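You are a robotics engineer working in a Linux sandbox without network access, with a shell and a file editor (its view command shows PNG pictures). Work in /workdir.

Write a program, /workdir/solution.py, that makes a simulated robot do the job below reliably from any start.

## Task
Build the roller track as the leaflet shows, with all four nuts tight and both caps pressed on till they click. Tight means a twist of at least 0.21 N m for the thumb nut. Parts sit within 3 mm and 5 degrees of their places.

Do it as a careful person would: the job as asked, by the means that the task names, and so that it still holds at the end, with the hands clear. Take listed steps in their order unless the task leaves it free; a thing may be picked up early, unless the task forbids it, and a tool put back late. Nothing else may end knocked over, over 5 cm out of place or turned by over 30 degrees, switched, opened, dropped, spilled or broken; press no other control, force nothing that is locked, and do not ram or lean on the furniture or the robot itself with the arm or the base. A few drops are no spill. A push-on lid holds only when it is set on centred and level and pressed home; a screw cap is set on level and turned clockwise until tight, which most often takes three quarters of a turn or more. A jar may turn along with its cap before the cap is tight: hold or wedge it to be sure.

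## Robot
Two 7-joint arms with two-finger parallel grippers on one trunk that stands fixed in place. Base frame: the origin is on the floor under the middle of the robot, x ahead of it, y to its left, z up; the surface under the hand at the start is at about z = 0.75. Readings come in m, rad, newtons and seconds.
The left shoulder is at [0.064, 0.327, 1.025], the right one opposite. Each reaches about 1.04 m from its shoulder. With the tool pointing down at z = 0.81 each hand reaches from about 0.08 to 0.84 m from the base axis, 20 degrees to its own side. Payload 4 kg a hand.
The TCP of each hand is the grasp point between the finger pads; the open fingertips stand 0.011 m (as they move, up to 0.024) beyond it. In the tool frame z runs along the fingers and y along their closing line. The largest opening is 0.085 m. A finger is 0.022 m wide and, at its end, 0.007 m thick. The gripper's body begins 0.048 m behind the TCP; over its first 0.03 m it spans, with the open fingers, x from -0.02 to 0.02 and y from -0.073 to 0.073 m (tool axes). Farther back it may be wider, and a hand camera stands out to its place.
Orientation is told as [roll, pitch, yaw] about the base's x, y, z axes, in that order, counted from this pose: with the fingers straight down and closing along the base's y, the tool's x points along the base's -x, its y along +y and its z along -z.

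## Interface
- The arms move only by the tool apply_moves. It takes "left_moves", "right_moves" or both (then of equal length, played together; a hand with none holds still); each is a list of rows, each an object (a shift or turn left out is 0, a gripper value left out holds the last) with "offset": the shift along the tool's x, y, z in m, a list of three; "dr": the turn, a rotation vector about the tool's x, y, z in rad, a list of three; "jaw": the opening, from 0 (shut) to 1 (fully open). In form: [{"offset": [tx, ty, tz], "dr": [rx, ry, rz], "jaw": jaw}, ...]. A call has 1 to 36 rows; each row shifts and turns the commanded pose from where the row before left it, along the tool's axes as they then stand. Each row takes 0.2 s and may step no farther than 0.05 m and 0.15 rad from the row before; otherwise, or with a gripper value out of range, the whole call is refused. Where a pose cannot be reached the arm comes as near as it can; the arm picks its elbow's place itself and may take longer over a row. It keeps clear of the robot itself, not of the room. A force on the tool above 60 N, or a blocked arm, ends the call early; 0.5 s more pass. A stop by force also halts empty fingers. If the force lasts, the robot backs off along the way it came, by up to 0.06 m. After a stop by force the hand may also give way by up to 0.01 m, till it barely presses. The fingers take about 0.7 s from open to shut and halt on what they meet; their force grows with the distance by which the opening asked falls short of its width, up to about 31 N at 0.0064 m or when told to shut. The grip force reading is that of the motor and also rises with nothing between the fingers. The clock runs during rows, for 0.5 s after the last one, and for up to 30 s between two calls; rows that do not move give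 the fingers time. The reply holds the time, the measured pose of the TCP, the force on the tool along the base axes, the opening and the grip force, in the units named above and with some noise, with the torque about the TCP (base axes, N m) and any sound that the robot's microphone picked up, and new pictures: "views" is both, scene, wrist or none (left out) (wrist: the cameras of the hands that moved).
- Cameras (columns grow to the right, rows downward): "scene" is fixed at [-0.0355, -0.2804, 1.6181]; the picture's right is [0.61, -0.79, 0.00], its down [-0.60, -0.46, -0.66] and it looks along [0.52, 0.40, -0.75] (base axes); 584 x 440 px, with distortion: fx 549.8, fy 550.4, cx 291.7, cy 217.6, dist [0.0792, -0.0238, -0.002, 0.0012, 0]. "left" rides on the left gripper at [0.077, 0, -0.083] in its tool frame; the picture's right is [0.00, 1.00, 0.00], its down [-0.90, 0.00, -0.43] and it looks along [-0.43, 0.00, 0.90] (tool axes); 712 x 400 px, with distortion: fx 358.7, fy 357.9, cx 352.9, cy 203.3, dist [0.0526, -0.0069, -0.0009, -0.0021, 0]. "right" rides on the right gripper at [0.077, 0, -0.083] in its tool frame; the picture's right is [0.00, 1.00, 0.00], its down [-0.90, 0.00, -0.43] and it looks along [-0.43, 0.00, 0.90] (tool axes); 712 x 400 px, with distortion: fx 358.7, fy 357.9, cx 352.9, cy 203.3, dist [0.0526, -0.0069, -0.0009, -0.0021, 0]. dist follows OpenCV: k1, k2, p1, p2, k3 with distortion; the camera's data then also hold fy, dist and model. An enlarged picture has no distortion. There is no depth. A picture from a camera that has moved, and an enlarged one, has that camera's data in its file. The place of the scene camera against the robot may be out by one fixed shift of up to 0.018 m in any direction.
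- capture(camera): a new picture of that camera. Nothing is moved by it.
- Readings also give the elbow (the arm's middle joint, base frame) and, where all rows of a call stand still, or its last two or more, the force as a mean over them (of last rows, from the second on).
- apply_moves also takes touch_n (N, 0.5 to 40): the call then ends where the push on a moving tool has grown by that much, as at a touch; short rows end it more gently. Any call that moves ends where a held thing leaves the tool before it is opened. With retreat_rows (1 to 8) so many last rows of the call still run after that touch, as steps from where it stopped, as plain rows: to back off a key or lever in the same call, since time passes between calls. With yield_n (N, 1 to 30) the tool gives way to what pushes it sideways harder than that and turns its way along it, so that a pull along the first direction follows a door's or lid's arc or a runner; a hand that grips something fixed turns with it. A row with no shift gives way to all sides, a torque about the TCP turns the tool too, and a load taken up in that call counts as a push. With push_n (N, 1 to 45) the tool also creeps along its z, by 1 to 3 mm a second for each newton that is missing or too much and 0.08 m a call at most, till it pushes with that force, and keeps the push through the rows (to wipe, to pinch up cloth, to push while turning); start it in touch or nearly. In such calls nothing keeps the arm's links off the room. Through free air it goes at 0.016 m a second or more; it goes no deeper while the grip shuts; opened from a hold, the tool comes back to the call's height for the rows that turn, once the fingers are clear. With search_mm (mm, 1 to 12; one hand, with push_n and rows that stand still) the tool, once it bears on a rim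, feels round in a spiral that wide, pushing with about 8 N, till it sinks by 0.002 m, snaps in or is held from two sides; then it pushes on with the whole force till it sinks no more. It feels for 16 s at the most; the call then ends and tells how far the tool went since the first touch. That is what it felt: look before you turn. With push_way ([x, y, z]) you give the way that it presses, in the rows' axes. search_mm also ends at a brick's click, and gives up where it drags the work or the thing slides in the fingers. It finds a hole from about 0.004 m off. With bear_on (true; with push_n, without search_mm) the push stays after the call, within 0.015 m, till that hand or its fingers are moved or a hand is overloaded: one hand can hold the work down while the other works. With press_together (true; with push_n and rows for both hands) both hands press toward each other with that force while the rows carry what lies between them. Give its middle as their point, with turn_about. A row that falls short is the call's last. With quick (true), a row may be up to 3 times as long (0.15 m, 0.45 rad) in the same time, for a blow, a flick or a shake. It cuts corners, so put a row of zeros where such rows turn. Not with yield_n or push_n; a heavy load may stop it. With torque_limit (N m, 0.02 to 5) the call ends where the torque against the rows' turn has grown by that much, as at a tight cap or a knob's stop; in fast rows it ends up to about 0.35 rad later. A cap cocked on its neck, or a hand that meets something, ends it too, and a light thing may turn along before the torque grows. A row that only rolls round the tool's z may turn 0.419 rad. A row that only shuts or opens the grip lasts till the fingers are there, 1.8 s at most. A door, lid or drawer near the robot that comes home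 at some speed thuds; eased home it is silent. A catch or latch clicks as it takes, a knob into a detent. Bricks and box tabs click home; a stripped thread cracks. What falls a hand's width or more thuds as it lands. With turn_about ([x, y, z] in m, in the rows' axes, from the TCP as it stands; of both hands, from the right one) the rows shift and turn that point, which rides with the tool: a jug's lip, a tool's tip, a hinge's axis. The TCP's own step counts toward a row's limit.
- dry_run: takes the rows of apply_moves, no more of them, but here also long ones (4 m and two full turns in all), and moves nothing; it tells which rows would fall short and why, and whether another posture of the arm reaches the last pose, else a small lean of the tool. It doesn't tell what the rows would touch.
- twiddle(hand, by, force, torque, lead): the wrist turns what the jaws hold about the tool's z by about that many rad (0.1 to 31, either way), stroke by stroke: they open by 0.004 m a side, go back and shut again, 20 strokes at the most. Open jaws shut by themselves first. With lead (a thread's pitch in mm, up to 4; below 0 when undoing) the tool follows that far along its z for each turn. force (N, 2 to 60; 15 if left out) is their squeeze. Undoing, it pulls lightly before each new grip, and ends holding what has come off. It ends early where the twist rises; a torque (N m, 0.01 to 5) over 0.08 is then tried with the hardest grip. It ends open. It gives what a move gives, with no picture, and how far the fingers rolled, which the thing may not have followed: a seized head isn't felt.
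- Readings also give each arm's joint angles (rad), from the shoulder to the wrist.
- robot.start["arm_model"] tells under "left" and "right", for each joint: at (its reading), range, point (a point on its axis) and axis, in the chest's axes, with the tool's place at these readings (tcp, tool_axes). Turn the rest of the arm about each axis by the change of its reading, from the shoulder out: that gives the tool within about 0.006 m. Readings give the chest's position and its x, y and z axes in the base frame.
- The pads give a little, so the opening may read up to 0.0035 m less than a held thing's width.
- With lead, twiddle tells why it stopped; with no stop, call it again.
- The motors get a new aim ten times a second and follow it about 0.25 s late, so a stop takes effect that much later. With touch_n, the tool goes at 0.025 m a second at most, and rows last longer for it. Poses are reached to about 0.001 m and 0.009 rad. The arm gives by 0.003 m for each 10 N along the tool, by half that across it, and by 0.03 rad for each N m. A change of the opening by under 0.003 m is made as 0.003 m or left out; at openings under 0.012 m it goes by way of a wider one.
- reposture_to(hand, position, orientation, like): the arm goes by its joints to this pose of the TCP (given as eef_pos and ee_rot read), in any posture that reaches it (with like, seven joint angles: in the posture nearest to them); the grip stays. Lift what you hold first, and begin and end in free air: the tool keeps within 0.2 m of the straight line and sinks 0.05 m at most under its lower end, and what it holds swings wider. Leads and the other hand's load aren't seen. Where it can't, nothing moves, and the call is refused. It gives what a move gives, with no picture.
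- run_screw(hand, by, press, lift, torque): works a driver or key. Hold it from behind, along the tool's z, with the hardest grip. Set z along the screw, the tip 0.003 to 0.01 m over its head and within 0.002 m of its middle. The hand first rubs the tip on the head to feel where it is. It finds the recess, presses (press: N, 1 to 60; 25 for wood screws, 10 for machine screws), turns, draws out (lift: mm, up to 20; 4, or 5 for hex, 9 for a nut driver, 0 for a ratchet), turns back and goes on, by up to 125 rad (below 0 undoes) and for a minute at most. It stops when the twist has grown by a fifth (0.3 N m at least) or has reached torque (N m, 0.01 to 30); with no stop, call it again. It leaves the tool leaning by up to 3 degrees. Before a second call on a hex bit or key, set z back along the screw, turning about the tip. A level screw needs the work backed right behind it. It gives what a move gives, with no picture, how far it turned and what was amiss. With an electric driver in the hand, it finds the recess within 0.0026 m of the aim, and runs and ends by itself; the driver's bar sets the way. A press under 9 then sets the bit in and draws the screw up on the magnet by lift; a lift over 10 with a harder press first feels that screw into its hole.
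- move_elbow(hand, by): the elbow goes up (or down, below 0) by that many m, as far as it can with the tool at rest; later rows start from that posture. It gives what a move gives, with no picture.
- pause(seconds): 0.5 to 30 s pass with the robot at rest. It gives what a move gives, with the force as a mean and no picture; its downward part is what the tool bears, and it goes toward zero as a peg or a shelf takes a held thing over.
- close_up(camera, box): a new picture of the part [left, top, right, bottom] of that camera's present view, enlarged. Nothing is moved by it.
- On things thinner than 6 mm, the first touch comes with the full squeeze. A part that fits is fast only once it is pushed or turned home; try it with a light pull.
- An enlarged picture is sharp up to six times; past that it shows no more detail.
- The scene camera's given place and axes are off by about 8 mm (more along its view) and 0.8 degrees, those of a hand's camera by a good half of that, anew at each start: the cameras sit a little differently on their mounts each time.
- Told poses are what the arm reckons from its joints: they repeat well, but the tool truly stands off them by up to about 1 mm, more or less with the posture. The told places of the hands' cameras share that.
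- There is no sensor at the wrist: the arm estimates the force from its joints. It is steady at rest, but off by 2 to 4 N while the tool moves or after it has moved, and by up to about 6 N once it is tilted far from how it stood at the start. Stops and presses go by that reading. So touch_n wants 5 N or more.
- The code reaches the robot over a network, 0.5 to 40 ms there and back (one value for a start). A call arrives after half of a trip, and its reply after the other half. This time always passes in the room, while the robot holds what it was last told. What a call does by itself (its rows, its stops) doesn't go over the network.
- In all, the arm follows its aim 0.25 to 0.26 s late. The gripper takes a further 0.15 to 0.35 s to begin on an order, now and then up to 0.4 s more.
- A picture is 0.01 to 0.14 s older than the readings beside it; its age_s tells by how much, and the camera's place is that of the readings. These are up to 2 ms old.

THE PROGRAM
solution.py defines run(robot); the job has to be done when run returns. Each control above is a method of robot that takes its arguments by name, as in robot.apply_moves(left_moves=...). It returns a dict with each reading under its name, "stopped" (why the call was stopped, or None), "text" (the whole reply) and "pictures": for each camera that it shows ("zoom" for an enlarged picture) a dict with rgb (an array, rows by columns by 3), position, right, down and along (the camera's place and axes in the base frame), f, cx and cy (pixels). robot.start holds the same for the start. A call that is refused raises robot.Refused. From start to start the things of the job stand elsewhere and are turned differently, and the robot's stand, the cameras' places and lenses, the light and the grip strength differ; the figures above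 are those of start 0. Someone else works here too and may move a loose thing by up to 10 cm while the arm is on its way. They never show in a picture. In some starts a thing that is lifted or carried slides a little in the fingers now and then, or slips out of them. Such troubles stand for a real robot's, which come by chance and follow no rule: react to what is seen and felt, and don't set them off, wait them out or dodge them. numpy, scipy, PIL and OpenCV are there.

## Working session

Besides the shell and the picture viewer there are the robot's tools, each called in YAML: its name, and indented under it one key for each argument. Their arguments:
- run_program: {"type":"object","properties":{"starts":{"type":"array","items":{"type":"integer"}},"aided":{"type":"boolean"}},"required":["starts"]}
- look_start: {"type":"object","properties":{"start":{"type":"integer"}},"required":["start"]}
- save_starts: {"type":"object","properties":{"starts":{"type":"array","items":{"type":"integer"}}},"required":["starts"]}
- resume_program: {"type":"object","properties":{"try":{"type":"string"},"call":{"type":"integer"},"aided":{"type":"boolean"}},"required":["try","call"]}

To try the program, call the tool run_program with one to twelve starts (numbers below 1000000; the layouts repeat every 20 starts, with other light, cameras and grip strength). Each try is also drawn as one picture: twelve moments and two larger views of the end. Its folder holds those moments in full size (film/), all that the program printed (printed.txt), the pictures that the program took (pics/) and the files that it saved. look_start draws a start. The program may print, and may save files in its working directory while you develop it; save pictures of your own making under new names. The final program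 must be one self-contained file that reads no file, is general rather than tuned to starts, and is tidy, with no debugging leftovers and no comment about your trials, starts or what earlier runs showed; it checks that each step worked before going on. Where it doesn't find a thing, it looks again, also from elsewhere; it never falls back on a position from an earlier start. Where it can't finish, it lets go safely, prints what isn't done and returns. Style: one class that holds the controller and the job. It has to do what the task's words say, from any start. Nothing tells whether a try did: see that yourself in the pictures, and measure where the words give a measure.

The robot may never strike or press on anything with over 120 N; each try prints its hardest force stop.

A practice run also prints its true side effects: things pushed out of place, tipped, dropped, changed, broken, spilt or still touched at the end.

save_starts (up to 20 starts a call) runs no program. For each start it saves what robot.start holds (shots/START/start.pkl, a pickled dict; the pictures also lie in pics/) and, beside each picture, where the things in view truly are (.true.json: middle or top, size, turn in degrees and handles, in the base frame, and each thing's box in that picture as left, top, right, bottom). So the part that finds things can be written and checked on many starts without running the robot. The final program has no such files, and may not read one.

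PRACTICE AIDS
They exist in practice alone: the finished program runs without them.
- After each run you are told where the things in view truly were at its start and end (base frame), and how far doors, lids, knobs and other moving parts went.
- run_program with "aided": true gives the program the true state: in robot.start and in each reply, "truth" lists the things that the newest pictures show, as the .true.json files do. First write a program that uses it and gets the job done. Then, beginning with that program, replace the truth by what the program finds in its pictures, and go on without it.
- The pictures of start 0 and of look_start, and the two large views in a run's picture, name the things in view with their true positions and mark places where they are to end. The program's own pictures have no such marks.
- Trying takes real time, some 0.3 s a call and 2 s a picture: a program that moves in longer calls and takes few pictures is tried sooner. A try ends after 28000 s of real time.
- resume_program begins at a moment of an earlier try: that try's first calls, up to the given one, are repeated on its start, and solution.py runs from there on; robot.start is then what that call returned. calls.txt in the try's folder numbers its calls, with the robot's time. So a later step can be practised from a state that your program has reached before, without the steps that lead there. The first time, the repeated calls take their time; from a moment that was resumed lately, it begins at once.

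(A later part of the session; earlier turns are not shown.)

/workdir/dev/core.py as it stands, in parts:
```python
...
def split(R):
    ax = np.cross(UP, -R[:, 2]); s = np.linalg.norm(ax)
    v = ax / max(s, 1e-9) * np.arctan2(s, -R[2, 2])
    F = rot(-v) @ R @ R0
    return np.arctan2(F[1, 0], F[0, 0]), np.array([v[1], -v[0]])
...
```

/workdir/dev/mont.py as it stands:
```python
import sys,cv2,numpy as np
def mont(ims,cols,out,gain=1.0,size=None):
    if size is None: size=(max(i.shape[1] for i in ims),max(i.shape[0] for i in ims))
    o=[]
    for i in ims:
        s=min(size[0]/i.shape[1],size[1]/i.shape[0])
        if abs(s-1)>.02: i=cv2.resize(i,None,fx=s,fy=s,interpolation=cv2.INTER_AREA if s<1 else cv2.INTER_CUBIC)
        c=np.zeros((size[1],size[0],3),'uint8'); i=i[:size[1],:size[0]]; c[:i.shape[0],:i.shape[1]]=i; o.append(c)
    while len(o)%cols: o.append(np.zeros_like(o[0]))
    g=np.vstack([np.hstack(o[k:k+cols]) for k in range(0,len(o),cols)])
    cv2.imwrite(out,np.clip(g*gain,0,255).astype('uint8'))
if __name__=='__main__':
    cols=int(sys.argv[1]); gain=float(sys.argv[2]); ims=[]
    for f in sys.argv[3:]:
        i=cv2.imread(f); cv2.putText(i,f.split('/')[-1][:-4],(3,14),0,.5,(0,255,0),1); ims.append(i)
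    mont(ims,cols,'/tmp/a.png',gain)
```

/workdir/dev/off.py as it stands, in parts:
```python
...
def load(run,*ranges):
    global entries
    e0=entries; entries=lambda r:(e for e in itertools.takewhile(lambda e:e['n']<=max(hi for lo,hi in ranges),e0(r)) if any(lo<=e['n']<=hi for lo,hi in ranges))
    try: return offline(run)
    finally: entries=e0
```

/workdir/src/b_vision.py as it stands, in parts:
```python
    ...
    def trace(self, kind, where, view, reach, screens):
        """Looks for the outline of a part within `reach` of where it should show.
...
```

```bash
cd /workdir; cat src/e_plan.py
```

```text
    # ------------------------------------------------------------ planning grips

    def relief(self, without, snags=()):
        """A height map of the other known things and of the board, or of the table round a part that lies flat on it.

        It comes twice: as it is, for the fingers, and with everything widened, for the rest of the hand.
        """
        heights = np.full(np.array(self.grid.shape[:2]) * round(CELL / FINE), self.surface, np.float32)
        bottom = placed(without.pose, without.kind.corners)[:, 2].min()
        if bottom < self.surface - 0.004 and abs(without.pose[2, :3]).max() > 0.995:
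            row, column = np.ravel(self.cells(without.pose[None, :3, 3])).tolist()
            cv2.circle(heights, (column, row), round(0.06 / FINE), bottom, -1)
        for thing in [*self.known(), *snags]:
            for each in thing.kind.pieces if thing is not without else ():
                corners = placed(thing.pose, each.corners)
                bounds = np.array([corners.min(0) - 0.002, corners.max(0) + 0.003])
                patch = tuple(slice(*ends) for ends in self.cells(bounds))
                feet = np.dstack([self.grid[0, 0] + FINE * np.dstack(np.mgrid[patch]), 0 * heights[patch]])
                enter, leave = span(faces_at(thing.pose, each), feet, UP, 0.001)
                heights[patch] = np.maximum(heights[patch], np.where(enter < leave, leave - 0.001, 0))
        return heights, cv2.dilate(heights, np.ones((13, 13)))

    def cells(self, points):
        """The rows and columns of the height map under points."""
        low, high = self.grid[0, 0], self.grid[-1, -1]
        return tuple(np.rint((np.clip(points[:, :2], low, high) - low) / FINE).astype(int).T)

    def needed_lift(self, tool, fingers, heights):
        """By how much a tool pose has to be raised for the hand to clear everything."""
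        tips, body = placed(tool, fingers), placed(tool, HAND_BODY)
        return max(0, np.max(heights[0][self.cells(tips)] - tips[:, 2]) + 0.0025,
                   np.max(heights[1][self.cells(body)] - body[:, 2]) + 0.004)

    def grips(self, part, ends, final, onward):
        """The ways to hold a part at both ends of a carry, easiest first, as yet without regard to things near."""
        kind, options = part.kind, []
        shifts = [0] + [side * shift for shift in kind.shifts for side in (-1, 1)]
        lifts, rolls = (0.04, kind.entry + 0.01), zip((0, QUARTER), kind.widths)
        for hand, (roll, width), pitch, shift in product(SIDE, rolls, range(0, 360, 10), shifts):
            waist = np.array([0 if kind.round else shift, 0, kind.waist])
            grip = pose(waist, roll * X) @ pose(turn=np.radians(pitch) * Y)
            grip = grip @ pose((shift - waist[0], 0, kind.bite - tip_length(width)))
            strains = [self.end_costs(hand, kind, end @ grip, lift) for end, lift in zip(ends, lifts)]
            twist_now = self.posture(hand, self.tool(hand)).twist
            strains[0] += 0.1 * abs(self.posture(hand, ends[0] @ grip).twist - twist_now)
            strains[0] += sum(np.maximum((ends[0] @ grip)[:, :3, 0] @ side, 0) for side in self.doubts(part)[-2:])
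            strains[1] += onward
            if final:
                strains[1][(ends[1] @ grip)[:, 2, 2] > -0.75] = np.inf
            for room in (0.011, 0.005):
                extra = 0.15 * (hand in self.parked) + (room < 0.01) + (shift != 0) * (0.8 + 10 * abs(shift))
                options.append(Record(least=extra + strains[0].min() + strains[1].min(), extra=extra, strains=strains,
                                      hand=hand, width=width, room=room, waist=waist, grip=grip))
        return sorted((each for each in options if np.isfinite(each.least)), key=lambda each: each.least)

    def plan(self, part, goals, final=True, slant=0.0, onward=0.0):
        """The best way for one hand to take a part from where it lies to one of some poses, or None.

        Over a seat (`final`) the hand leans little. With `slant`, the closing fingers tip a bar toward the robot.
        `onward` tells for each pose what the step after this one would cost.
        """
        kind, best = part.kind, None
        heights = self.relief(part, [snag for snag in self.snags if norm(snag.spot - part.pose[:3, 3]) < 0.006])
        start = nudged(part.pose, turn=-slant * part.pose[1, 0] * part.pose[:3, 0])
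        ends = [start @ kind.twins, np.vstack([goal @ kind.twins for goal in goals])]
        onward = np.repeat(onward + np.zeros(len(goals)), len(kind.twins))
        if kind is CAP and not final:    # let go a little tipped, it falls into place, so the hand can lean less
            ends[1] = np.vstack([ends[1]] + [raised(ends[1] @ pose(turn=tip * Y), 0.0045) for tip in (-0.3, 0.3)])
            onward = np.r_[onward, onward + 0.3, onward + 0.3]
        for option in self.grips(part, ends, final, onward):
            if best and option.least > best.cost:
                break
            fingers = filling(finger_blocks(option.width + option.room), 0.004)
            chosen, cost, grip = [], option.extra, option.grip
            for end, strains in zip(ends, option.strains):
                order = [k for k in np.argsort(strains)[:20] if np.isfinite(strains[k])]
                lifts = np.array([self.needed_lift(end[k] @ grip, fingers, heights) for k in order])
                pick = np.argmin(strains[order] + 80 * lifts)
                chosen.append(end[order[pick]])
                grip = inv(chosen[-1]) @ raised(chosen[-1] @ grip, lifts[pick])
                cost += strains[order[pick]] + 80 * lifts[pick]
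            waist = placed(inv(grip), option.waist)
            spare = tip_length(option.width) - waist[2] - kind.least_bite
            holds = spare >= 0 and abs(waist[0]) < 0.009 and abs(waist[1]) < 0.004
            if holds and self.body_clears(kind, grip) and (best is None or cost < best.cost):
                grip = grip @ pose(waist[1] * Y)
                best = Record(cost=cost, hand=option.hand, part=part, width=option.width, room=option.room, spare=spare,
                              tool=chosen[0] @ grip, grip=inv(grip), start=chosen[0], goal=chosen[1], final=final)
        return best and self.with_lookout(best, heights)

    def with_lookout(self, plan, heights):
        """Adds to a plan the pose above it from which the hand, with its fingers well apart, takes its last look."""
        lift = self.needed_lift(plan.tool, filling(finger_blocks(plan.width + 0.03), 0.004), heights[1:] * 2)
        plan.over = self.within_reach(plan.hand, self.backed_off(plan.tool, max(HOVER, lift + 0.005)))
        return plan

    def end_costs(self, hand, kind, tools, lift):
        """The cost of holding a part in tool poses; hand and wrist keep over the work and on the robot's side of it."""
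        camera, wrist = tools @ [0.1, 0, -0.1, 1], tools @ [0, 0, -self.hand_length, 1]
        knuckles = tools[:, 0] @ [0, 0, -0.045, 1] + 0.075 * abs(tools[:, 0, 1])
        behind = np.maximum(camera[:, 0], knuckles) - self.back_edge
        middle = self.frame.pose[1, 3]
        beside = np.maximum(abs(wrist[:, 1] - middle) - 0.46, abs(camera[:, 1] - middle) - 0.51)
        costs = self.strain(hand, tools, lift) + 8 * np.maximum(behind, 0) + 40 * np.maximum(behind - 0.14, 0)
        costs += 20 * np.maximum(beside, 0)
        return np.where((abs(tools[:, 2, 1]) < (0.6 if kind is ROLLER else 0.3)) & (beside < 0.07), costs, np.inf)

    @staticmethod
    def body_clears(kind, grip):
        points = placed(grip, HAND_BODY)
        return not any(np.any(np.all(points @ each.faces[:, :3].T < each.faces[:, 3] + 0.002, axis=1))
                       for each in kind.pieces)

    @staticmethod
    def easiest(tools, costs):
        """The hand and the tool pose that cost least, and that cost."""
        hand = min(costs, key=lambda each: costs[each].min())
        return hand, tools[np.argmin(costs[hand])], costs[hand].min()

    def elbow_room(self, part, ways, lane=0.0):
        """For each cell of the top view and each way to turn a part: how far it would lie there from all but even wood.

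        A `lane` of that half width, from the frame to the robot, counts as taken.
        """
        masks, rooms = [], []
        for view in self.overview:
            colours = np.log(cv2.GaussianBlur(view.rgb, (0, 0), 1.5) * self.gain[view.hand] + 0.06)
            even = cv2.morphologyEx(colours, cv2.MORPH_GRADIENT, np.ones((7, 7))).max(2) < 0.14
            masks.append(np.float32(even & (colours[..., 2] - colours[..., 0] < -0.15)))
        others, loose = [self.relief(without)[0][::3, ::3] > self.surface + 0.003 for without in (part, self.frame)]
        shaded = cv2.dilate(np.uint8(others | loose), np.ones((27, 27))) > 0
        wood = self.top_view(self.overview, self.surface, masks) > 0.4
        bare = (wood | shaded) & ~others & (abs(self.grid[..., 1] - self.frame.pose[1, 3]) >= lane)
        bare[:np.argmax(wood.mean(1) > 0.15) + 4] = False    # before the table's edge
        room = CELL * cv2.distanceTransform(np.uint8(bare), cv2.DIST_L2, 5)
        for way in ways:
            corners = np.rint((part.kind.corners @ way[:3, :3].T)[:, 1::-1] / CELL + 50).astype(np.int32)
            footprint = cv2.fillConvexPoly(np.zeros((101, 101), np.uint8), cv2.convexHull(corners), 1)
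            rooms.append(cv2.erode(room, footprint))
        return np.dstack(rooms)

    def free_places(self, part, rest):
        """For each of the three best spots beside the frame's path, the poses in which a part can rest there."""
        ways = spins(1 if part.kind.round and rest[2, 2] > 0.99 else 12) @ rest
        rooms = self.elbow_room(part, ways, 0.175)
        room = rooms.max(2)
        to_work = norm(self.grid - self.frame.pose[:2, 3] + (0.06, 0), axis=-1)
        score = np.minimum(room, 0.065) - 0.2 * to_work - 0.1 * norm(self.grid - part.pose[:2, 3], axis=-1)
        score[(room < 0.012) | (self.grid[..., 0] > self.back_edge - 0.03)] = -np.inf
        for _ in range(3):
            cell = np.unravel_index(np.argmax(score), score.shape)
            if np.isfinite(score[cell]):
                yield pose((*self.grid[cell], self.surface)) @ ways[rooms[cell] > 0.7 * min(room[cell], 0.03)]
                score[norm(self.grid - self.grid[cell], axis=-1) < 0.05] = -np.inf

    def plan_aside(self, part):
        """A way to lay a part on a free spot, the right way up or so that it can be turned on from there, or None."""
        rests, plans = part.kind.rests[:1 if part.kind is RAIL else 3], []
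        for slant, step in product([0] if part.kind.round else [0, 0.27], range(len(rests))):
            if plans and (step != 1 or plans[0].cost < 5):    # two easy turns may be better than an awkward one
                break
            for places in self.free_places(part, rests[step]):
                onward = [self.turning_cost(part, where, rests[:step]) if step else 0 for where in places]
                plan = self.plan(part, places, final=False, slant=slant, onward=onward)
                if plan:
                    plans.append(plan)
                    break
        return min(plans, key=lambda each: each.cost, default=None)

    def turning_cost(self, part, where, rests):
        """What it would cost to turn a part that lay in some pose into one of some other ways of lying, on the spot."""
        lying, part.pose = part.pose, where
        spot = pose((*where[:2, 3], self.surface))
        plan = self.plan(part, np.vstack([spot @ spins(12) @ rest for rest in rests]), final=False)
        part.pose = lying
        return plan.cost if plan else np.inf

    def plan_drag(self, part):
        """A way to slide a part away from things that leave no room for the fingers, with the fingertips on top of it.

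        A rail that lies on its edge is drawn sideways by the very border of its top, so that it falls flat.
        """
        middle, heights = part.pose[:3, 3], self.relief(part)
        room = np.minimum(self.elbow_room(part, [part.pose])[..., 0], 0.04).repeat(3, 0).repeat(3, 1)
        topple = part.kind is RAIL and abs(part.pose[2, 2]) < 0.5
        if topple:
            shifts = np.outer((-0.02, 0.02), unit(part.pose[:3, 2] * [1, 1, 0]))
            sides, yaws = [0], np.array([0, np.pi])
        else:
            shifts = np.vstack([ring(distance, 0, count=16) for distance in (0.015, 0.025, 0.035)])
            sides, yaws = [0, -0.008, 0.008], np.arange(24) * np.pi / 12
        rooms = np.array([room[self.cells(middle + share * shifts)] for share in (0, 0.3, 0.65, 1, 1)])
        best = np.argmax(rooms.sum(0))
        top = np.r_[middle[:2], placed(part.pose, part.kind.corners)[:, 2].max() + tip_length(0)]
        top += topple * 0.014 * unit(shifts[best])
        heading = np.arctan2(shifts[best, 1], shifts[best, 0])
        tools = np.array([tool_pose(top, heading + yaw) @ pose(side * X) for side in sides for yaw in yaws])
        fingers = filling(finger_blocks(0), 0.004)
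        extra = [np.inf if self.needed_lift(tool, fingers, heights) else 50 * norm(tool[:3, 3] - top) for tool in tools]
        hand, tool, cost = self.easiest(tools, {hand: self.end_costs(hand, part.kind, tools, 0.04) + extra
                                                for hand in SIDE})
        if np.isinf(cost) or (rooms[-1, best] < rooms[0, best] + 0.005 and not topple):
            raise RuntimeError(f'there is no way to grip the {part.kind.name} as it lies')
        return self.with_lookout(Record(hand=hand, part=part, width=0.02, tool=tool, grip=None, final=False,
                                        goal=nudged(part.pose, shifts[best])), heights)
```

```bash
cd /workdir; cat src/f_job.py
```

```text
    # ------------------------------------------------------------ handling parts

    def approach(self, part, seat=None, limit=np.inf):
        """Brings a hand over a loose part, and looks and plans again until the plan fits what it sees.

        The plan takes the part to a seat if one is given and that costs less than `limit`, otherwise to a free spot.
        """
        for looks in range(4):
            plan = seat is not None and self.plan(part, [self.frame.pose @ seat])
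            if not plan or plan.cost > limit:
                plan = self.plan_aside(part) or plan or self.plan_drag(part)
            error = inv(self.tool(plan.hand)) @ plan.over
            if looks and plan.hand not in self.parked and norm(error[:3, 3]) < 0.012 and norm(turn_of(error)) < 0.3:
                break
            self.travel(plan.hand, plan.over, jaw=plan.width + 0.03)
            spot, needed = part.pose[:3, 3], 0.25 if self.doubts(part) else 0.45
            if self.look_closer(plan.hand, part) < needed:
                self.misses.append((spot, plan.over[:3, 0]))
                raise RuntimeError(f'the {part.kind.name} is not where it was')
        return plan

    @staticmethod
    def backed_off(tool, distance):
        """A tool pose drawn upward in the plane of the finger pads."""
        return nudged(tool, distance * unit(UP - tool[2, 1] * tool[:3, 1]))

    def holds(self, plan):
        return abs(self.opening(plan.hand) - plan.width + 0.0005) < 0.003

    def close_on(self, plan):
        """Lowers the fingers round a part, as far as they will go, and closes them on it.

        A shallow grip on a part that is only to be laid aside is made as deep as the table lets it.
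        """
        hand, name = plan.hand, plan.part.kind.name
        deepest = plan.tool @ pose((0 if plan.final else max(0, 0.005 - plan.spare)) * UP)
        self.glide(hand, plan.over, jaw=plan.width + plan.room)
        self.glide(hand, self.backed_off(plan.tool, 0.02), step=0.005, touch_n=15)
        if self.move(hand, plan.tool, deepest, step=0.005, touch_n=7):
            short = (self.tool(hand) - plan.tool)[2, 3]
            if short > 0.003:    # something is just under one of the fingertips, which the next plan has to avoid
                tips, below = Record(pieces=finger_blocks(self.opening(hand))[::4]), self.tool(hand) @ pose(0.038 * UP)
                self.snags.append(Record(kind=tips, pose=below, spot=plan.part.pose[:3, 3]))
                if short > plan.spare:
                    raise RuntimeError(f'the fingers met something above the {name}')
            self.move(hand, self.backed_off(self.tool(hand), 0.002))
        self.set_jaws(hand, 0)
        if not self.holds(plan):
            raise RuntimeError(f'the fingers did not close on the {name} as they should')

    def pick_up(self, plan):
        self.close_on(plan)
        tool = self.tool(plan.hand)
        plan.grip[:3, 3] += (inv(tool) @ plan.tool)[:3, 3] * [1, 0, 1]
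        plan.grip = nudged(plan.grip, turn=turn_of(inv(tool) @ plan.tool) * Y)
        self.held = plan
        self.parts = [part for part in self.parts if part is not plan.part]
        self.glide(plan.hand, self.backed_off(tool, 0.02), step=0.005, touch_n=12)

    def measure_in_hand(self):
        """Finds where the held part is now: it may have slid in the fingers."""
        plan = self.held
        tool, part = self.tool(plan.hand), plan.part
        part.pose = tool @ plan.grip
        view = self.look(plan.hand, part)
        if not self.holds(plan):
            raise RuntimeError(f'the {part.kind.name} has slipped')

        def fit(along, down, swing, slide=(0, 0, 0)):
            if part.kind is ROLLER:    # the one end that shows tells next to nothing of its height and tilt
                down, swing = 0.0005, 1e-5
            return self.fit(part.kind, part.pose, [view], [along, 0.0007, down, 0.01, swing, 0.005], 0.0035,
                            axes=tool[:3, :3], slide=tool[:3, :3] @ slide)

        kept = fit(0.0008, 0.002, 0.01)
        slid = max((fit(0.004, 0.007, 0.12, (x, 0, z)) for x in (-0.005, 0, 0.005) for z in (0, 0.006)),
                   key=lambda each: each.evidence)
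        best = slid if slid.evidence > kept.evidence + 8 else kept
        if max(slid.support, kept.support) < 0.4:
            raise RuntimeError(f'the {part.kind.name} does not sit in the fingers as it should')
        plan.grip = inv(tool) @ best.pose

    def withdraw(self, hand, room=0.011):
        """Opens the fingers by `room`, and draws the hand up."""
        self.set_jaws(hand, self.opening(hand) + room)
        self.move(hand, self.within_reach(hand, self.backed_off(self.tool(hand), 0.025)), step=0.013)
        self.move(hand, self.within_reach(hand, raised(self.tool(hand), 0.05)), jaw=0.06)

    def let_go(self, room):
        plan, self.held = self.held, None
        plan.part.pose, plan.part.views = self.tool(plan.hand) @ plan.grip, []
        self.parts.append(plan.part)
        self.withdraw(plan.hand, room)

    def lay_down(self, where):
        """Sets the held part down at a pose on the table, feeling for the surface."""
        hand = self.held.hand
        target = where @ inv(self.held.grip)
        self.travel(hand, raised(target, 0.02))
        self.move(hand, raised(target, -0.012), step=0.002, touch_n=6)
        self.let_go(self.held.room)

    def drag(self, plan):
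        """Slides a part along under the closed fingertips."""
        hand, part = plan.hand, plan.part
        self.glide(hand, plan.over, jaw=0)
        self.move(hand, raised(plan.tool, -0.004), step=0.005, touch_n=7)
        if (self.tool(hand) - plan.tool)[2, 3] > 0.005:
            raise RuntimeError(f'the fingers met something above the {part.kind.name}')
        self.move(hand, nudged(self.tool(hand), (plan.goal - part.pose)[:3, 3]), step=0.002, push_n=8)
        self.move(hand, raised(self.tool(hand), 0.02), step=0.01)
        self.withdraw(hand)
        part.pose = plan.goal

    def set_aside(self, plan):
        """Moves a part to a free spot, and looks how it lies there."""
        if plan.grip is None:
            self.drag(plan)
        else:
            self.pick_up(plan)
            self.lay_down(plan.goal)
        plan.part.views = []
        self.look_closer(plan.hand, plan.part)

    def insert(self, seat):
        """Lowers the held part into its seat, after measuring both it and the frame from just above."""
        plan = self.held
        hand, kind = plan.hand, plan.part.kind
        twin = min(kind.twins, key=lambda each: norm(self.frame.pose @ seat @ each - plan.goal))

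        def aim(height):
            return raised(self.frame.pose @ seat @ twin @ inv(plan.grip), height)

        def gap():
            return (self.tool(hand) - aim(0))[2, 3]

        for height in (0.06 if kind is ROLLER else 0.012, 0.06, 0.012):    # from higher up, more of the frame shows
            self.travel(hand, self.within_reach(hand, aim(kind.entry + height)))
            self.measure_in_hand()
            self.track_frame(self.look(hand))
            clicks = self.clicks
            self.move(hand, aim(kind.entry + 0.005), aim(-0.004), step=0.004, touch_n=7)
            caught = kind is ROLLER
            if not caught and (kind.home or gap() > 0.0025) and self.holds(plan):
                caught = 'two sides' in self.push(hand, 8, search_mm=2.5)
            if -0.0045 < gap() < (0.7 * min(kind.entry, 0.0105) if caught else 0.0025) and self.holds(plan):
                plan.part.seat, self.put_in[kind.name, *seat[:2, 3]] = seat, plan.part
                plan.part.home = kind is CAP and self.clicks > clicks
                return self.let_go(0.011 if kind is ROLLER else 0.024)
        raise RuntimeError(f'the {kind.name} does not go into its seat')

    def shows_in(self, seat, part, hand):
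        """Whether a close look shows a part in a seat."""
        self.track_frame(self.look(hand))
        part.views = [self.look(hand, part)]
        return self.sits(part, seat)

    # ------------------------------------------------------------ the steps of the job

    def fit_part(self, kind, seat):
        """Fetches the loose part of a kind that is nearest to the work, turns it over if need be, and seats it."""
        loose = sorted(self.loose(kind), key=lambda each: norm((each.pose - self.frame.pose)[:2, 3]))
        if not loose:
            raise RuntimeError(f'no loose {kind.name} is in sight')
        ready = (each for each in loose if self.plan(each, [self.frame.pose @ seat]))
        part = next(ready, loose[self.surveys % len(loose)])
        for limit in [3] * (3 if kind is CAP else 1) + [np.inf] * 3:
            plan = self.approach(part, seat, limit)
            if plan.final:
                self.pick_up(plan)
                self.insert(seat)
                if not self.shows_in(seat, part, plan.hand):
                    raise RuntimeError(f'the {kind.name} is not in its seat')
                return
            self.set_aside(plan)
        raise RuntimeError(f'the {kind.name} could not be turned the right way up')

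    def upright_grip(self, point):
        """The hand and the upright tool pose that reach a point most easily."""
        tools = np.array([tool_pose(point, yaw) for yaw in np.arange(24) * np.pi / 12])
        return self.easiest(tools, {hand: self.strain(hand, tools, 0.02) + 0.3 * tools[:, 0, 0]
                                    + 0.1 * (hand in self.parked) for hand in SIDE})[:2]

    def draw_nearer(self):
        """Slides the work toward the robot by its near rail if a stud is out of reach, after clearing the way."""
        way = -self.frame.pose[:3, 0] * np.sign(self.frame.pose[0, 0])

        def spare_reach(shift):
            tools = [tool_pose((self.frame.pose @ seat)[:3, 3] + shift * way + 0.045 * UP, 0) for seat in NUT.seats]
            stretch = max(min(norm(self.posture(hand, tool).way) for hand in SIDE) for tool in tools)
            return self.upper_arm + self.forearm - stretch

        def in_the_way(part):
            corners = placed(part.pose, part.kind.corners) - self.frame.pose[:3, 3]
            across, ahead = corners @ np.cross(way, UP), corners @ way - FRAME.plan_size[0] / 2
            return across.min() < 0.18 and across.max() > -0.18 and ahead.mean() > 0 and ahead.min() < distance + 0.04

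        if spare_reach(0) > 0.013:
            return
        distance = next((each for each in np.arange(0, 0.14, 0.005) if spare_reach(each) > 0.035), 0.14)
        if any(map(in_the_way, self.parts)):
            self.survey()    # for the room that the rollers have left
        for part in list(self.parts) * 3:
            if in_the_way(part):
                self.set_aside(self.approach(part))
        rail = min(self.seated(RAIL), key=lambda part: part.pose[0, 3], default=None)
        plan = rail and self.plan(rail, [rail.pose])
        if plan:
            hand = plan.hand
            self.travel(hand, plan.over, jaw=plan.width + 0.03)
            self.close_on(plan)
            start = self.tool(hand)
            goal = nudged(start, (distance + 0.007) * way)
            self.move(hand, goal, step=0.006)
            self.move_frame(nudged(self.frame.pose, (self.tool(hand) - start)[:3, 3] * [1, 1, 0]))
            self.move(hand, nudged(self.tool(hand), (self.tool(hand) - goal)[:3, 3]))    # takes the strain off the arm
            self.withdraw(hand, 0.03)
            self.survey()

    def twist(self, nut, hand, by):
        """Turns a nut with the fingers, by so much at the most, and tells whether it stopped at the torque."""
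        down = PITCH * np.clip(nut.turned / (2 * np.pi), 0, 4)
        grip = (self.frame.pose @ nut.seat)[:3, 3] + (tip_length(0.028) - 0.005 - down) * UP
        self.move(hand, tool_pose(grip, yaw_and_lean(self.tool(hand), 0)[0]), step=0.005, touch_n=7)
        torque = TIGHT if nut.turned < 48 else 0.75 * TIGHT    # past the thread's length, weak fingers are slipping
        text = self.call('twiddle', hand=hand, by=by, lead=np.sign(by) * 1000 * PITCH, torque=torque)['text']
        nut.turned += np.sign(by) * abs(float(re.search(r'rolled: *(\S+)', text)[1]))
        return 'rose to the torque' in text

    def screw_down(self, nut):
        """Turns a nut that sits on its stud down until it is tight; one that binds early is backed off again."""
        hand, tool = self.upright_grip(nut.pose[:3, 3] + 0.02 * UP)
        self.travel(hand, raised(tool, 0.03), jaw=0.045)
        self.track_frame(self.look(hand))
        tight = any(self.twist(nut, hand, 20) for _ in range(6))
        self.withdraw(hand, 0.02)
        home = pose((*nut.seat[:2, 3], NUT.home))
        low = self.shows_in(home, nut, hand)
        if not tight or not (low or nut.turned > 25):
            if not low:
                self.travel(hand, raised(tool, 0.03), jaw=0.045)
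                self.twist(nut, hand, -min(nut.turned + 2, 20))
                nut.turned = 0.0
            raise RuntimeError('a thumb nut did not run down its stud')
        nut.seat, nut.home = home, True

    def press_home(self, cap):
        """Presses a cap that sits on its peg with the closed fingertips, harder and harder, until it clicks.

        The arm bends aside as it presses, which would jam the cap on the peg, so it gives way to the side force.
        """
        hand, tool = self.upright_grip(cap.pose[:3, 3] + (0.011 + tip_length(0)) * UP)
        self.travel(hand, raised(tool, 0.02), jaw=0)
        self.glide(hand, tool, step=0.01)
        clicks, unloaded = self.clicks, np.array(self.state[hand + '_force'])
        for force in [*range(12, 45, 3), 45, 45, 45]:
            side_force = (self.state[hand + '_force'] - unloaded) * [1, 1, 0]
            self.push(hand, force, GIVE * np.clip(side_force, -5, 5))
            if self.clicks > clicks:
                break
        self.move(hand, raised(self.tool(hand), 0.04), step=0.01)
        self.withdraw(hand)
        if self.clicks == clicks:
            raise RuntimeError('a cap did not click')
        cap.seat, cap.home = pose((*cap.seat[:2, 3], CAP.home)), True

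    def open_seats(self, kind):
        """The seats of a kind that are still empty, those nearer to the robot first."""
        taken = [part.seat for part in self.seated(kind)]
        seats = [seat for seat in kind.seats if all(norm((seat - each)[:2, 3]) > 0.01 for each in taken)]
        return sorted(seats, key=lambda seat: round((self.frame.pose @ seat)[0, 3], 1))

    def build(self):
        """Does, in the leaflet's order, whatever is not yet done."""
        for kind in LEAFLET_ORDER:
            while self.open_seats(kind):
                if (kind is RAIL or kind is NUT) and self.seated(RAIL):
                    self.draw_nearer()
                self.fit_part(kind, self.open_seats(kind)[0])
            for part in self.seated(kind):
                if kind.home and not part.home:
                    fasten = self.screw_down if kind is NUT else self.press_home
                    fasten(part)

    def put_back(self):
        """Lays what a hand still holds down where it came from."""
        self.call('pause', seconds=1)
        if self.held and self.opening(self.held.hand) > 0.008:
            self.lay_down(self.held.start)

    def attempt(self, step, *arguments):
        """Takes a step and tells whether it worked."""
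        try:
            step(*arguments)
        except (RuntimeError, ValueError, self.robot.Refused) as trouble:
            self.report(trouble)
            return False
        return True

    def report(self, trouble):
        print(f'At {self.state["time"]:.0f} s: {trouble}.')

    def run(self):
        """Works until the job is done or has stopped getting any further, and leaves the hands clear."""
        furthest, setbacks = 0, 0
        while not (self.attempt(self.survey) and self.attempt(self.build)):
            self.attempt(self.put_back)
            self.held = None
            for hand in SIDE.keys() - self.parked:
                self.attempt(self.withdraw, hand)
            progress = sum(1 + part.home for part in self.seated())
            furthest, setbacks = max(furthest, progress), 1 if progress > furthest else setbacks + 1
            if setbacks == PATIENCE:
                break
        for hand in SIDE:
            self.attempt(self.park, hand)
        for kind in LEAFLET_ORDER:
            missing = len(kind.seats) - sum(part.home or not kind.home for part in self.seated(kind))
            if missing:
                print(f'Not done: {missing} of {len(kind.seats)} {kind.name}s.')


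def run(robot):
    RollerTrack(robot).run()
```

```bash
cd /workdir; cat /tmp/c2.py; cat dev/wrap.py; cat dev/off.py; ls runs | wc -l
```

```text
src=open('/tmp/c1.py').read(); exec(src[:src.index('for run in sys.argv')])
ims=[]
for run,k in (('022_start103',1),('024_start133',0),('022_start102',0),('027_start1007',0)):
    n=[int(l.split()[0][1:]) for l in open(f'runs/{run}/trace.txt') if re.search(r' (inhand) .* cap \[',l)][k]
    _,V=load(run,(n,n)); v=V[-1]
    for G in M:
        d=mk(G,v); fits=[]; f0=d.fit; d.fit=lambda *a,**k:(fits.append(f0(*a,**k)) or fits[-1]); g0=d.held.grip.copy()
        try: d.measure_in_hand()
        except RuntimeError: pass
        print(run,g0[:3,3]*1e3,[('%.2f %.0f'%(f.support,f.evidence),((inv(v.tool)@f.pose)[[0,2],3]*1e3).round().tolist()) for f in fits])
        ims.append(crop(d,v,[(G['CAP'],v.tool@d.held.grip)],(v.tool@g0)[:3,3],.018,300))
mont(ims,4,'/tmp/a.png')


# ======================= development wrapper (not part of the final program)
import pickle, time, traceback
np.set_printoptions(precision=4, suppress=True, linewidth=200)
NAMES = {'frame': 'track frame', 'roller': 'steel roller', 'cap': 'peg cap'}
class Dev(RollerTrack):
    def __init__(s, robot):
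        s.log = open('log.pkl', 'wb'); s.n = 0; s.f = open('trace.txt', 'w', buffering=1); s.truth = robot.start.get('truth'); s.t0 = time.time()
        super().__init__(robot)
    def p(s, *a): print(f'#{s.n} t{s.state["time"]:.0f}', *a, file=s.f)
    def call(s, control, **k):
        s.n += 1; r = super().call(control, **k)
        if r.get('truth'): s.truth = r['truth']
        if r.get('pictures'):
            pickle.dump({**{a: b for a, b in s.state.items() if a not in ('pictures', 'arm_model')}, 'truth': r.get('truth'), 'pictures': r['pictures'], 'call': control, 'args': k, 'n': s.n, 'world': s.world()}, s.log); s.log.flush()
        else:
            h = 'right' if control == 'pause' else k.get('hand') or [a for a in SIDE if a + '_moves' in k][0]; L = s.state
            extra = ' | '.join(l for l in r['text'].split('\n') if not l.startswith(('left_', 'right_', 'time', 'chest')) and 'joints allow' not in l)
            s.p('   ', control[:5], h[0], np.array(L[h + '_eef_pos']), np.round(L[h + '_ee_rot'], 2), 'F', L[h + '_force'], 'Mz', L[h + '_moment'][2], 'w', L[h + '_width'], 'q', np.round(L[h + '_joint angles'], 1), extra[:260])
        return r
    def world(s):
        return dict(frame=s.frame and s.frame.pose.copy(), mount={h: m.copy() for h, m in s.mount.items()}, gain=dict(s.gain), surface=s.surface,
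                    parts=[(p.kind.name, p.pose.copy(), p.seat) for p in s.parts], held=s.held and (s.held.part.kind.name, s.held.hand, s.held.grip.copy()))
    def err(s, kind, T):
        ts = [t for t in s.truth or [] if t['name'] == NAMES.get(kind.name, kind.name)]
        if not ts: return ''
        c = T[:3, 3] + (0.0395 * UP if kind is FRAME else 0); t = min(ts, key=lambda t: norm(np.array(t['centre']) - c))
        return f'err {np.round((c - t["centre"]) * 1e3, 1)} true yaw {t["yaw"]} tilt {t["tilt"]}'
    def desc(s, kind, T): return f'{kind.name} {T[:3, 3]} z{np.round(T[:3, 2], 2)} x{np.round(T[:2, 0], 3)} {s.err(kind, T)}'
    def fit(s, *a, **k):
        s.prevfit = getattr(s, 'lastfit', None); s.lastfit = super().fit(*a, **k); s.fits.append(s.lastfit); return s.lastfit
    def calibrate(s, h):
        super().calibrate(h); s.p('calib', h, np.round(s.mount[h][:3, 3] * 1e3, 1), np.round(turn_of(s.mount[h]) * 1e3, 1), 'sup %.2f' % max(s.lastfit.support, 0), s.desc(FRAME, s.frame.pose))
    def survey(s):
        s.insurvey = True
        try: super().survey()
        finally: s.insurvey = False
        s.p('survey', s.desc(FRAME, s.frame.pose), [(k.name[:5], [round(float(p.score), 2) for p in s.parts if p.kind is k and p.seat is None]) for k in LEAFLET_ORDER])
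    def identify(s, part):
        r = super().identify(part)
        if not s.insurvey: s.p('identify', 'sup %.2f' % r.support, r.scores.round(2), s.desc(part.kind, part.pose))
        return r
    def report(s, t): s.p('TROUBLE', t); super().report(t)
    insurvey = False; fits = []
    def track_frame(s, view, *a):
        b = s.frame.pose.copy(); s.fits = []; super().track_frame(view, *a)
        s.p('track', 'sup %.2f' % max(f.support for f in s.fits), np.round((s.frame.pose - b)[:3, 3] * 1e3, 1), 'yaw %.1f' % (turn_of(s.frame.pose)[2] * 1e3), s.err(FRAME, s.frame.pose))
    def plan(s, part, *a, **k):
        t = time.time(); r = super().plan(part, *a, **k)
        s.p('plan', part.kind.name, k, '%.1fs' % (time.time() - t), r and (r.hand, round(float(r.cost), 2), 'pick', np.round(np.degrees(np.hstack(yaw_and_lean(r.tool, 0))[:3])), 'place', np.round(np.degrees(np.hstack(yaw_and_lean(r.goal @ inv(r.grip), 0))[:3])), 'grip', np.round(r.grip[:3, 3] * 1e3, 1), r.room)); return r
    def plan_drag(s, part):
        r = super().plan_drag(part); s.p('plandrag', part.kind.name, r.hand, (r.goal - part.pose)[:3, 3], 'yaw %.0f' % np.degrees(yaw_and_lean(r.tool, 0)[0]), (r.tool - part.pose)[:3, 3]); return r
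    def measure_in_hand(s):
        b = s.held.grip.copy(); s.fits = []
        try: super().measure_in_hand()
        finally:
            g = s.held.grip; s.p('inhand', 'sup', np.round([f.support for f in s.fits], 2), np.round((g - b)[:3, 3] * 1e3, 1), np.round(turn_of(g @ inv(b)) * 1e3), s.desc(s.held.part.kind, s.tool(s.held.hand) @ g))
    def sits(s, part, seat):
        r = None
        try: r = super().sits(part, seat); return r
        finally: s.p('review' if s.insurvey else 'confirm', r, 'sup %.2f' % s.lastfit.support, np.round((s.lastfit.pose - s.frame.pose @ seat)[:3, 3] * 1e3, 1), s.desc(part.kind, s.lastfit.pose))
def run(robot):
    d = Dev(robot)
    try: d.run()
    except Exception: print(traceback.format_exc()[-700:]); d.p(traceback.format_exc())
    finally: print('sim', d.state['time'], 'real', round(time.time() - d.t0), 'calls', d.n)
# offline harness with the real class: exec(open('/workdir/dev/off.py').read())
import itertools,sys,pickle,time,json,os,glob; sys.path.insert(0,'/workdir/dev')
from mont import mont
_p=sorted(glob.glob('/workdir/src/*.py'))
exec(''.join(open(f).read() for f in _p)+open('/workdir/dev/wrap.py').read())
def entries(run):
    f=open(f'/workdir/runs/{run}/log.pkl','rb')
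    while True:
        try: e=pickle.load(f)
        except EOFError: return
        yield from e if isinstance(e,list) else [e]
def restore(d,v):
    w=v.state['world']; d.state=v.state; d.mount=w['mount']; d.gain=w['gain']; d.surface=w['surface']; K={k.name:k for k in LEAFLET_ORDER}
    d.calibrated=set(SIDE); d.frame=Record(kind=FRAME,pose=w['frame']); d.parts=[Record(kind=K[n],pose=p,seat=s,home=False,turned=0,views=[]) for n,p,s in w['parts']]
    h=w['held']; d.held=h and Record(hand=h[1],grip=h[2].copy(),width=K[h[0]].widths[0],part=Record(kind=K[h[0]])); d.truth=v.truth or d.truth
def offline(run):
    s=int(run.split('start')[1].split('_')[0]); st=pickle.load(open(f'/workdir/shots/{s%20}/start.pkl','rb'))
    cwd=os.getcwd(); os.chdir('/tmp'); d=Dev(Record(start=st)); os.chdir(cwd); d.f=sys.stdout
    d.things=json.load(open(f'/workdir/shots/{s%20}/pics/000_scene.true.json'))['things']; d.truth=d.things
    out=[]
    for e in entries(run):
        for k,p in e['pictures'].items():
            h=e['args'].get('camera',k)
            if h=='scene': continue
            d.state=e; w=d.make_view(h,p); w.truth=e.get('truth'); w.zoom=k=='zoom'; w.opening=e[h+'_width']; w.n=e['n']; w.state=e; out.append(w)
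    return d,out
def draw(v,view,items,gain=None,reach=.001,fingers=False,screens=[]):
    gain=gain or 130/np.median(view.rgb)
    im=np.clip(view.rgb[...,::-1]*gain,0,255).astype('uint8').copy(); cam=v.camera(view)
    for kind,T in items:
        t=v.trace(kind,T,view,reach,screens)
        for r in t:
            u=project(view,cam,r[:3])[0]; ok=abs(r[7])<.0004+r[6]
            cv2.circle(im,(int(u[0]*8),int(u[1]*8)),8,(0,255,0) if ok else (0,0,255),-1,cv2.LINE_AA,3)
    if fingers:
        for b in finger_blocks(view.opening):
            c=project(view,cam,placed(view.tool,b.corners))[0]; cv2.polylines(im,[cv2.convexHull(np.clip(c,-2000,2000).astype('i4'))],True,(255,0,255),1)
    return im
def prep(r):
    d,V=offline(r); p=d.p; d.p=lambda *a:None; V0=[v for v in V if not v.zoom]
    m=[i for i,v in enumerate(V0) if v.hand!=V0[0].hand][0]
    for W in (V0[:m],V0[m:2*m]):
        h=W[0].hand; d.balance(h,W[:4]); d.overview=W[:4]; d.find_frame(); d.match_camera(h,W)
    d.overview=V0[:4]+V0[m:m+4]; d.find_frame(); d.p=p; return d,V,{v.n:v for v in V}
def truth(v,kind,near):
    ts=[t for t in v.truth if t['name']==NAMES.get(kind.name,kind.name)]; return min(ts,key=lambda t:norm(np.array(t['centre'])-near))
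def crop(d,v,items,point,half,size=420,pts=None):
    im=draw(d,v,[]); cam=d.camera(v); u,z=project(v,cam,point); h=int(half*v.focal[0]/z); s=size/(2*h)
    c=cv2.resize(cv2.getRectSubPix(im,(2*h,2*h),(float(u[0]),float(u[1]))),(size,size),interpolation=cv2.INTER_CUBIC)
    for k,T in items:
        for t in d.trace(k,T,v,.001,[]):
            w=(project(v,cam,t[:3])[0]-u+h)*s; cv2.circle(c,(int(w[0]),int(w[1])),2,(0,255,0) if abs(t[7])<.0004 else (0,0,255),-1)
    return c
def survey_views(V,n,k=8):
    """The 8 overview views of the survey that ended at call n."""
    W=[v for v in V if not v.zoom and v.n<=n and v.tool[2,3]>1.02 and abs(v.tool[2,2])>.995]
    return W[-k:]
def topimg(d,views,h=None,box=(.25,.95,-.55,.5),scale=3):
    h=d.surface if h is None else h
    im=np.dstack([d.top_view(views,h,[v.rgb[...,k]*d.gain[v.hand][k] for v in views]) for k in (2,1,0)])
    i0,i1=[int((x-.2)/CELL) for x in box[:2]]; j0,j1=[int((y+.66)/CELL) for y in box[2:]]
    im=np.clip(im[i0:i1,j0:j1][::-1,::-1]*150,0,255).astype('uint8'); return cv2.resize(im,None,fx=scale,fy=scale,interpolation=cv2.INTER_CUBIC)
def load(run,*ranges):
    global entries
    e0=entries; entries=lambda r:(e for e in itertools.takewhile(lambda e:e['n']<=max(hi for lo,hi in ranges),e0(r)) if any(lo<=e['n']<=hi for lo,hi in ranges))
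    try: return offline(run)
    finally: entries=e0
170
```

```bash
cd /workdir; sed -i "s/for run,k in .*/for run,k in (('022_start103',1),('024_start132',0),('024_start132',1),('022_start102',0)):/" /tmp/c2.py; time python3 /tmp/c2.py
```

```text
022_start103 [ 0.4367  0.     20.4889] [('0.56 6', [-0.0, 23.0]), ('0.66 13', [-4.0, 29.0]), ('0.66 13', [-4.0, 29.0]), ('0.67 14', [-4.0, 28.0]), ('0.60 9', [8.0, 14.0]), ('0.58 8', [8.0, 14.0]), ('0.43 -2', [5.0, 19.0])]
022_start103 [ 0.4367  0.     20.4889] [('0.54 5', [-0.0, 23.0]), ('0.69 16', [-4.0, 29.0]), ('0.69 16', [-4.0, 28.0]), ('0.69 15', [-4.0, 29.0]), ('0.64 12', [8.0, 14.0]), ('0.60 10', [8.0, 14.0]), ('0.47 0', [5.0, 19.0])]
024_start132 [-0.086  -0.     20.0192] [('0.52 3', [-1.0, 20.0]), ('0.59 8', [-6.0, 28.0]), ('0.59 8', [-6.0, 28.0]), ('0.59 8', [-6.0, 28.0]), ('0.50 2', [3.0, 17.0]), ('0.49 2', [3.0, 17.0]), ('0.31 -10', [4.0, 20.0])]
024_start132 [-0.086  -0.     20.0192] [('0.46 -1', [-1.0, 21.0]), ('0.60 9', [-6.0, 29.0]), ('0.60 9', [-6.0, 29.0]), ('0.60 9', [-6.0, 29.0]), ('0.50 2', [3.0, 17.0]), ('0.52 3', [3.0, 17.0]), ('0.35 -8', [3.0, 20.0])]
024_start132 [-0.5067 -0.     19.9919] [('0.65 12', [0.0, 21.0]), ('0.17 -19', [1.0, 8.0]), ('0.65 12', [0.0, 21.0]), ('0.65 12', [0.0, 21.0]), ('0.65 12', [0.0, 21.0]), ('0.46 -1', [7.0, 13.0]), ('0.32 -9', [3.0, 29.0])]
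024_start132 [-0.5067 -0.     19.9919] [('0.67 14', [0.0, 21.0]), ('0.17 -19', [1.0, 8.0]), ('0.65 12', [0.0, 20.0]), ('0.65 12', [0.0, 21.0]), ('0.66 13', [0.0, 20.0]), ('0.49 1', [6.0, 14.0]), ('0.29 -11', [4.0, 29.0])]
022_start102 [ 0.3797 -0.     20.783 ] [('0.59 7', [1.0, 20.0]), ('0.47 0', [2.0, 19.0]), ('0.63 9', [2.0, 19.0]), ('0.64 10', [2.0, 19.0]), ('0.37 -6', [8.0, 14.0]), ('0.39 -6', [8.0, 13.0]), ('0.36 -8', [8.0, 23.0])]
022_start102 [ 0.3797 -0.     20.783 ] [('0.59 7', [1.0, 20.0]), ('0.27 -13', [7.0, 10.0]), ('0.63 9', [2.0, 19.0]), ('0.64 10', [2.0, 19.0]), ('0.33 -9', [8.0, 14.0]), ('0.36 -7', [8.0, 14.0]), ('0.28 -19', [16.0, 14.0])]
real	0m1.746s
user	0m1.467s
sys	0m0.238s
```

View /tmp/a.png

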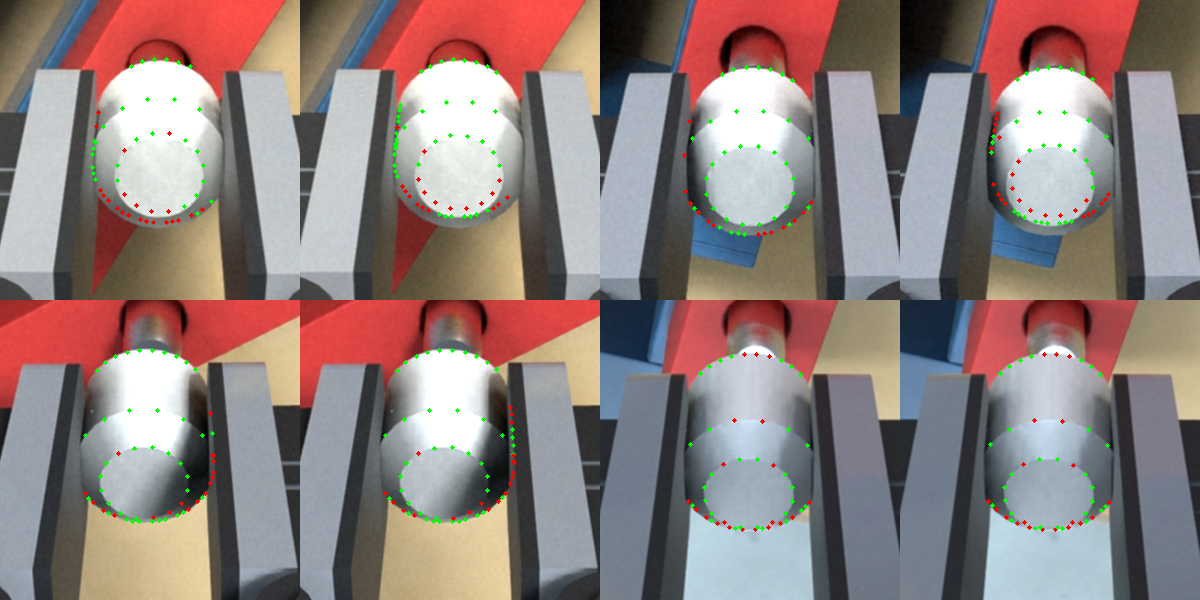

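```bash
cd /workdir; cat > /tmp/c3.py <<'E'
src=open('/tmp/c1.py').read(); exec(src[:src.index('for run in sys.argv')])
rows=[]
for run in sorted(os.listdir('runs')):
    if run[:3] not in ('018','022','024','026','027') or not os.path.exists(f'runs/{run}/trace.txt'): continue
    ev=[int(l.split()[0][1:]) for l in open(f'runs/{run}/trace.txt') if re.search(r' inhand .* cap \[',l)]
    if not ev: continue
    _,V=load(run,*[(n,n) for n in ev]); N={v.n:v for v in V}
    for n in ev:
        if n not in N: continue
        v=N[n]; rows.append((run,n,v))
pickle.dump(rows,open('/tmp/inhand.pkl','wb')); print(len(rows))
E
time python3 /tmp/c3.py
```

```text
146
real	0m4.052s
user	0m1.614s
sys	0m2.273s
```

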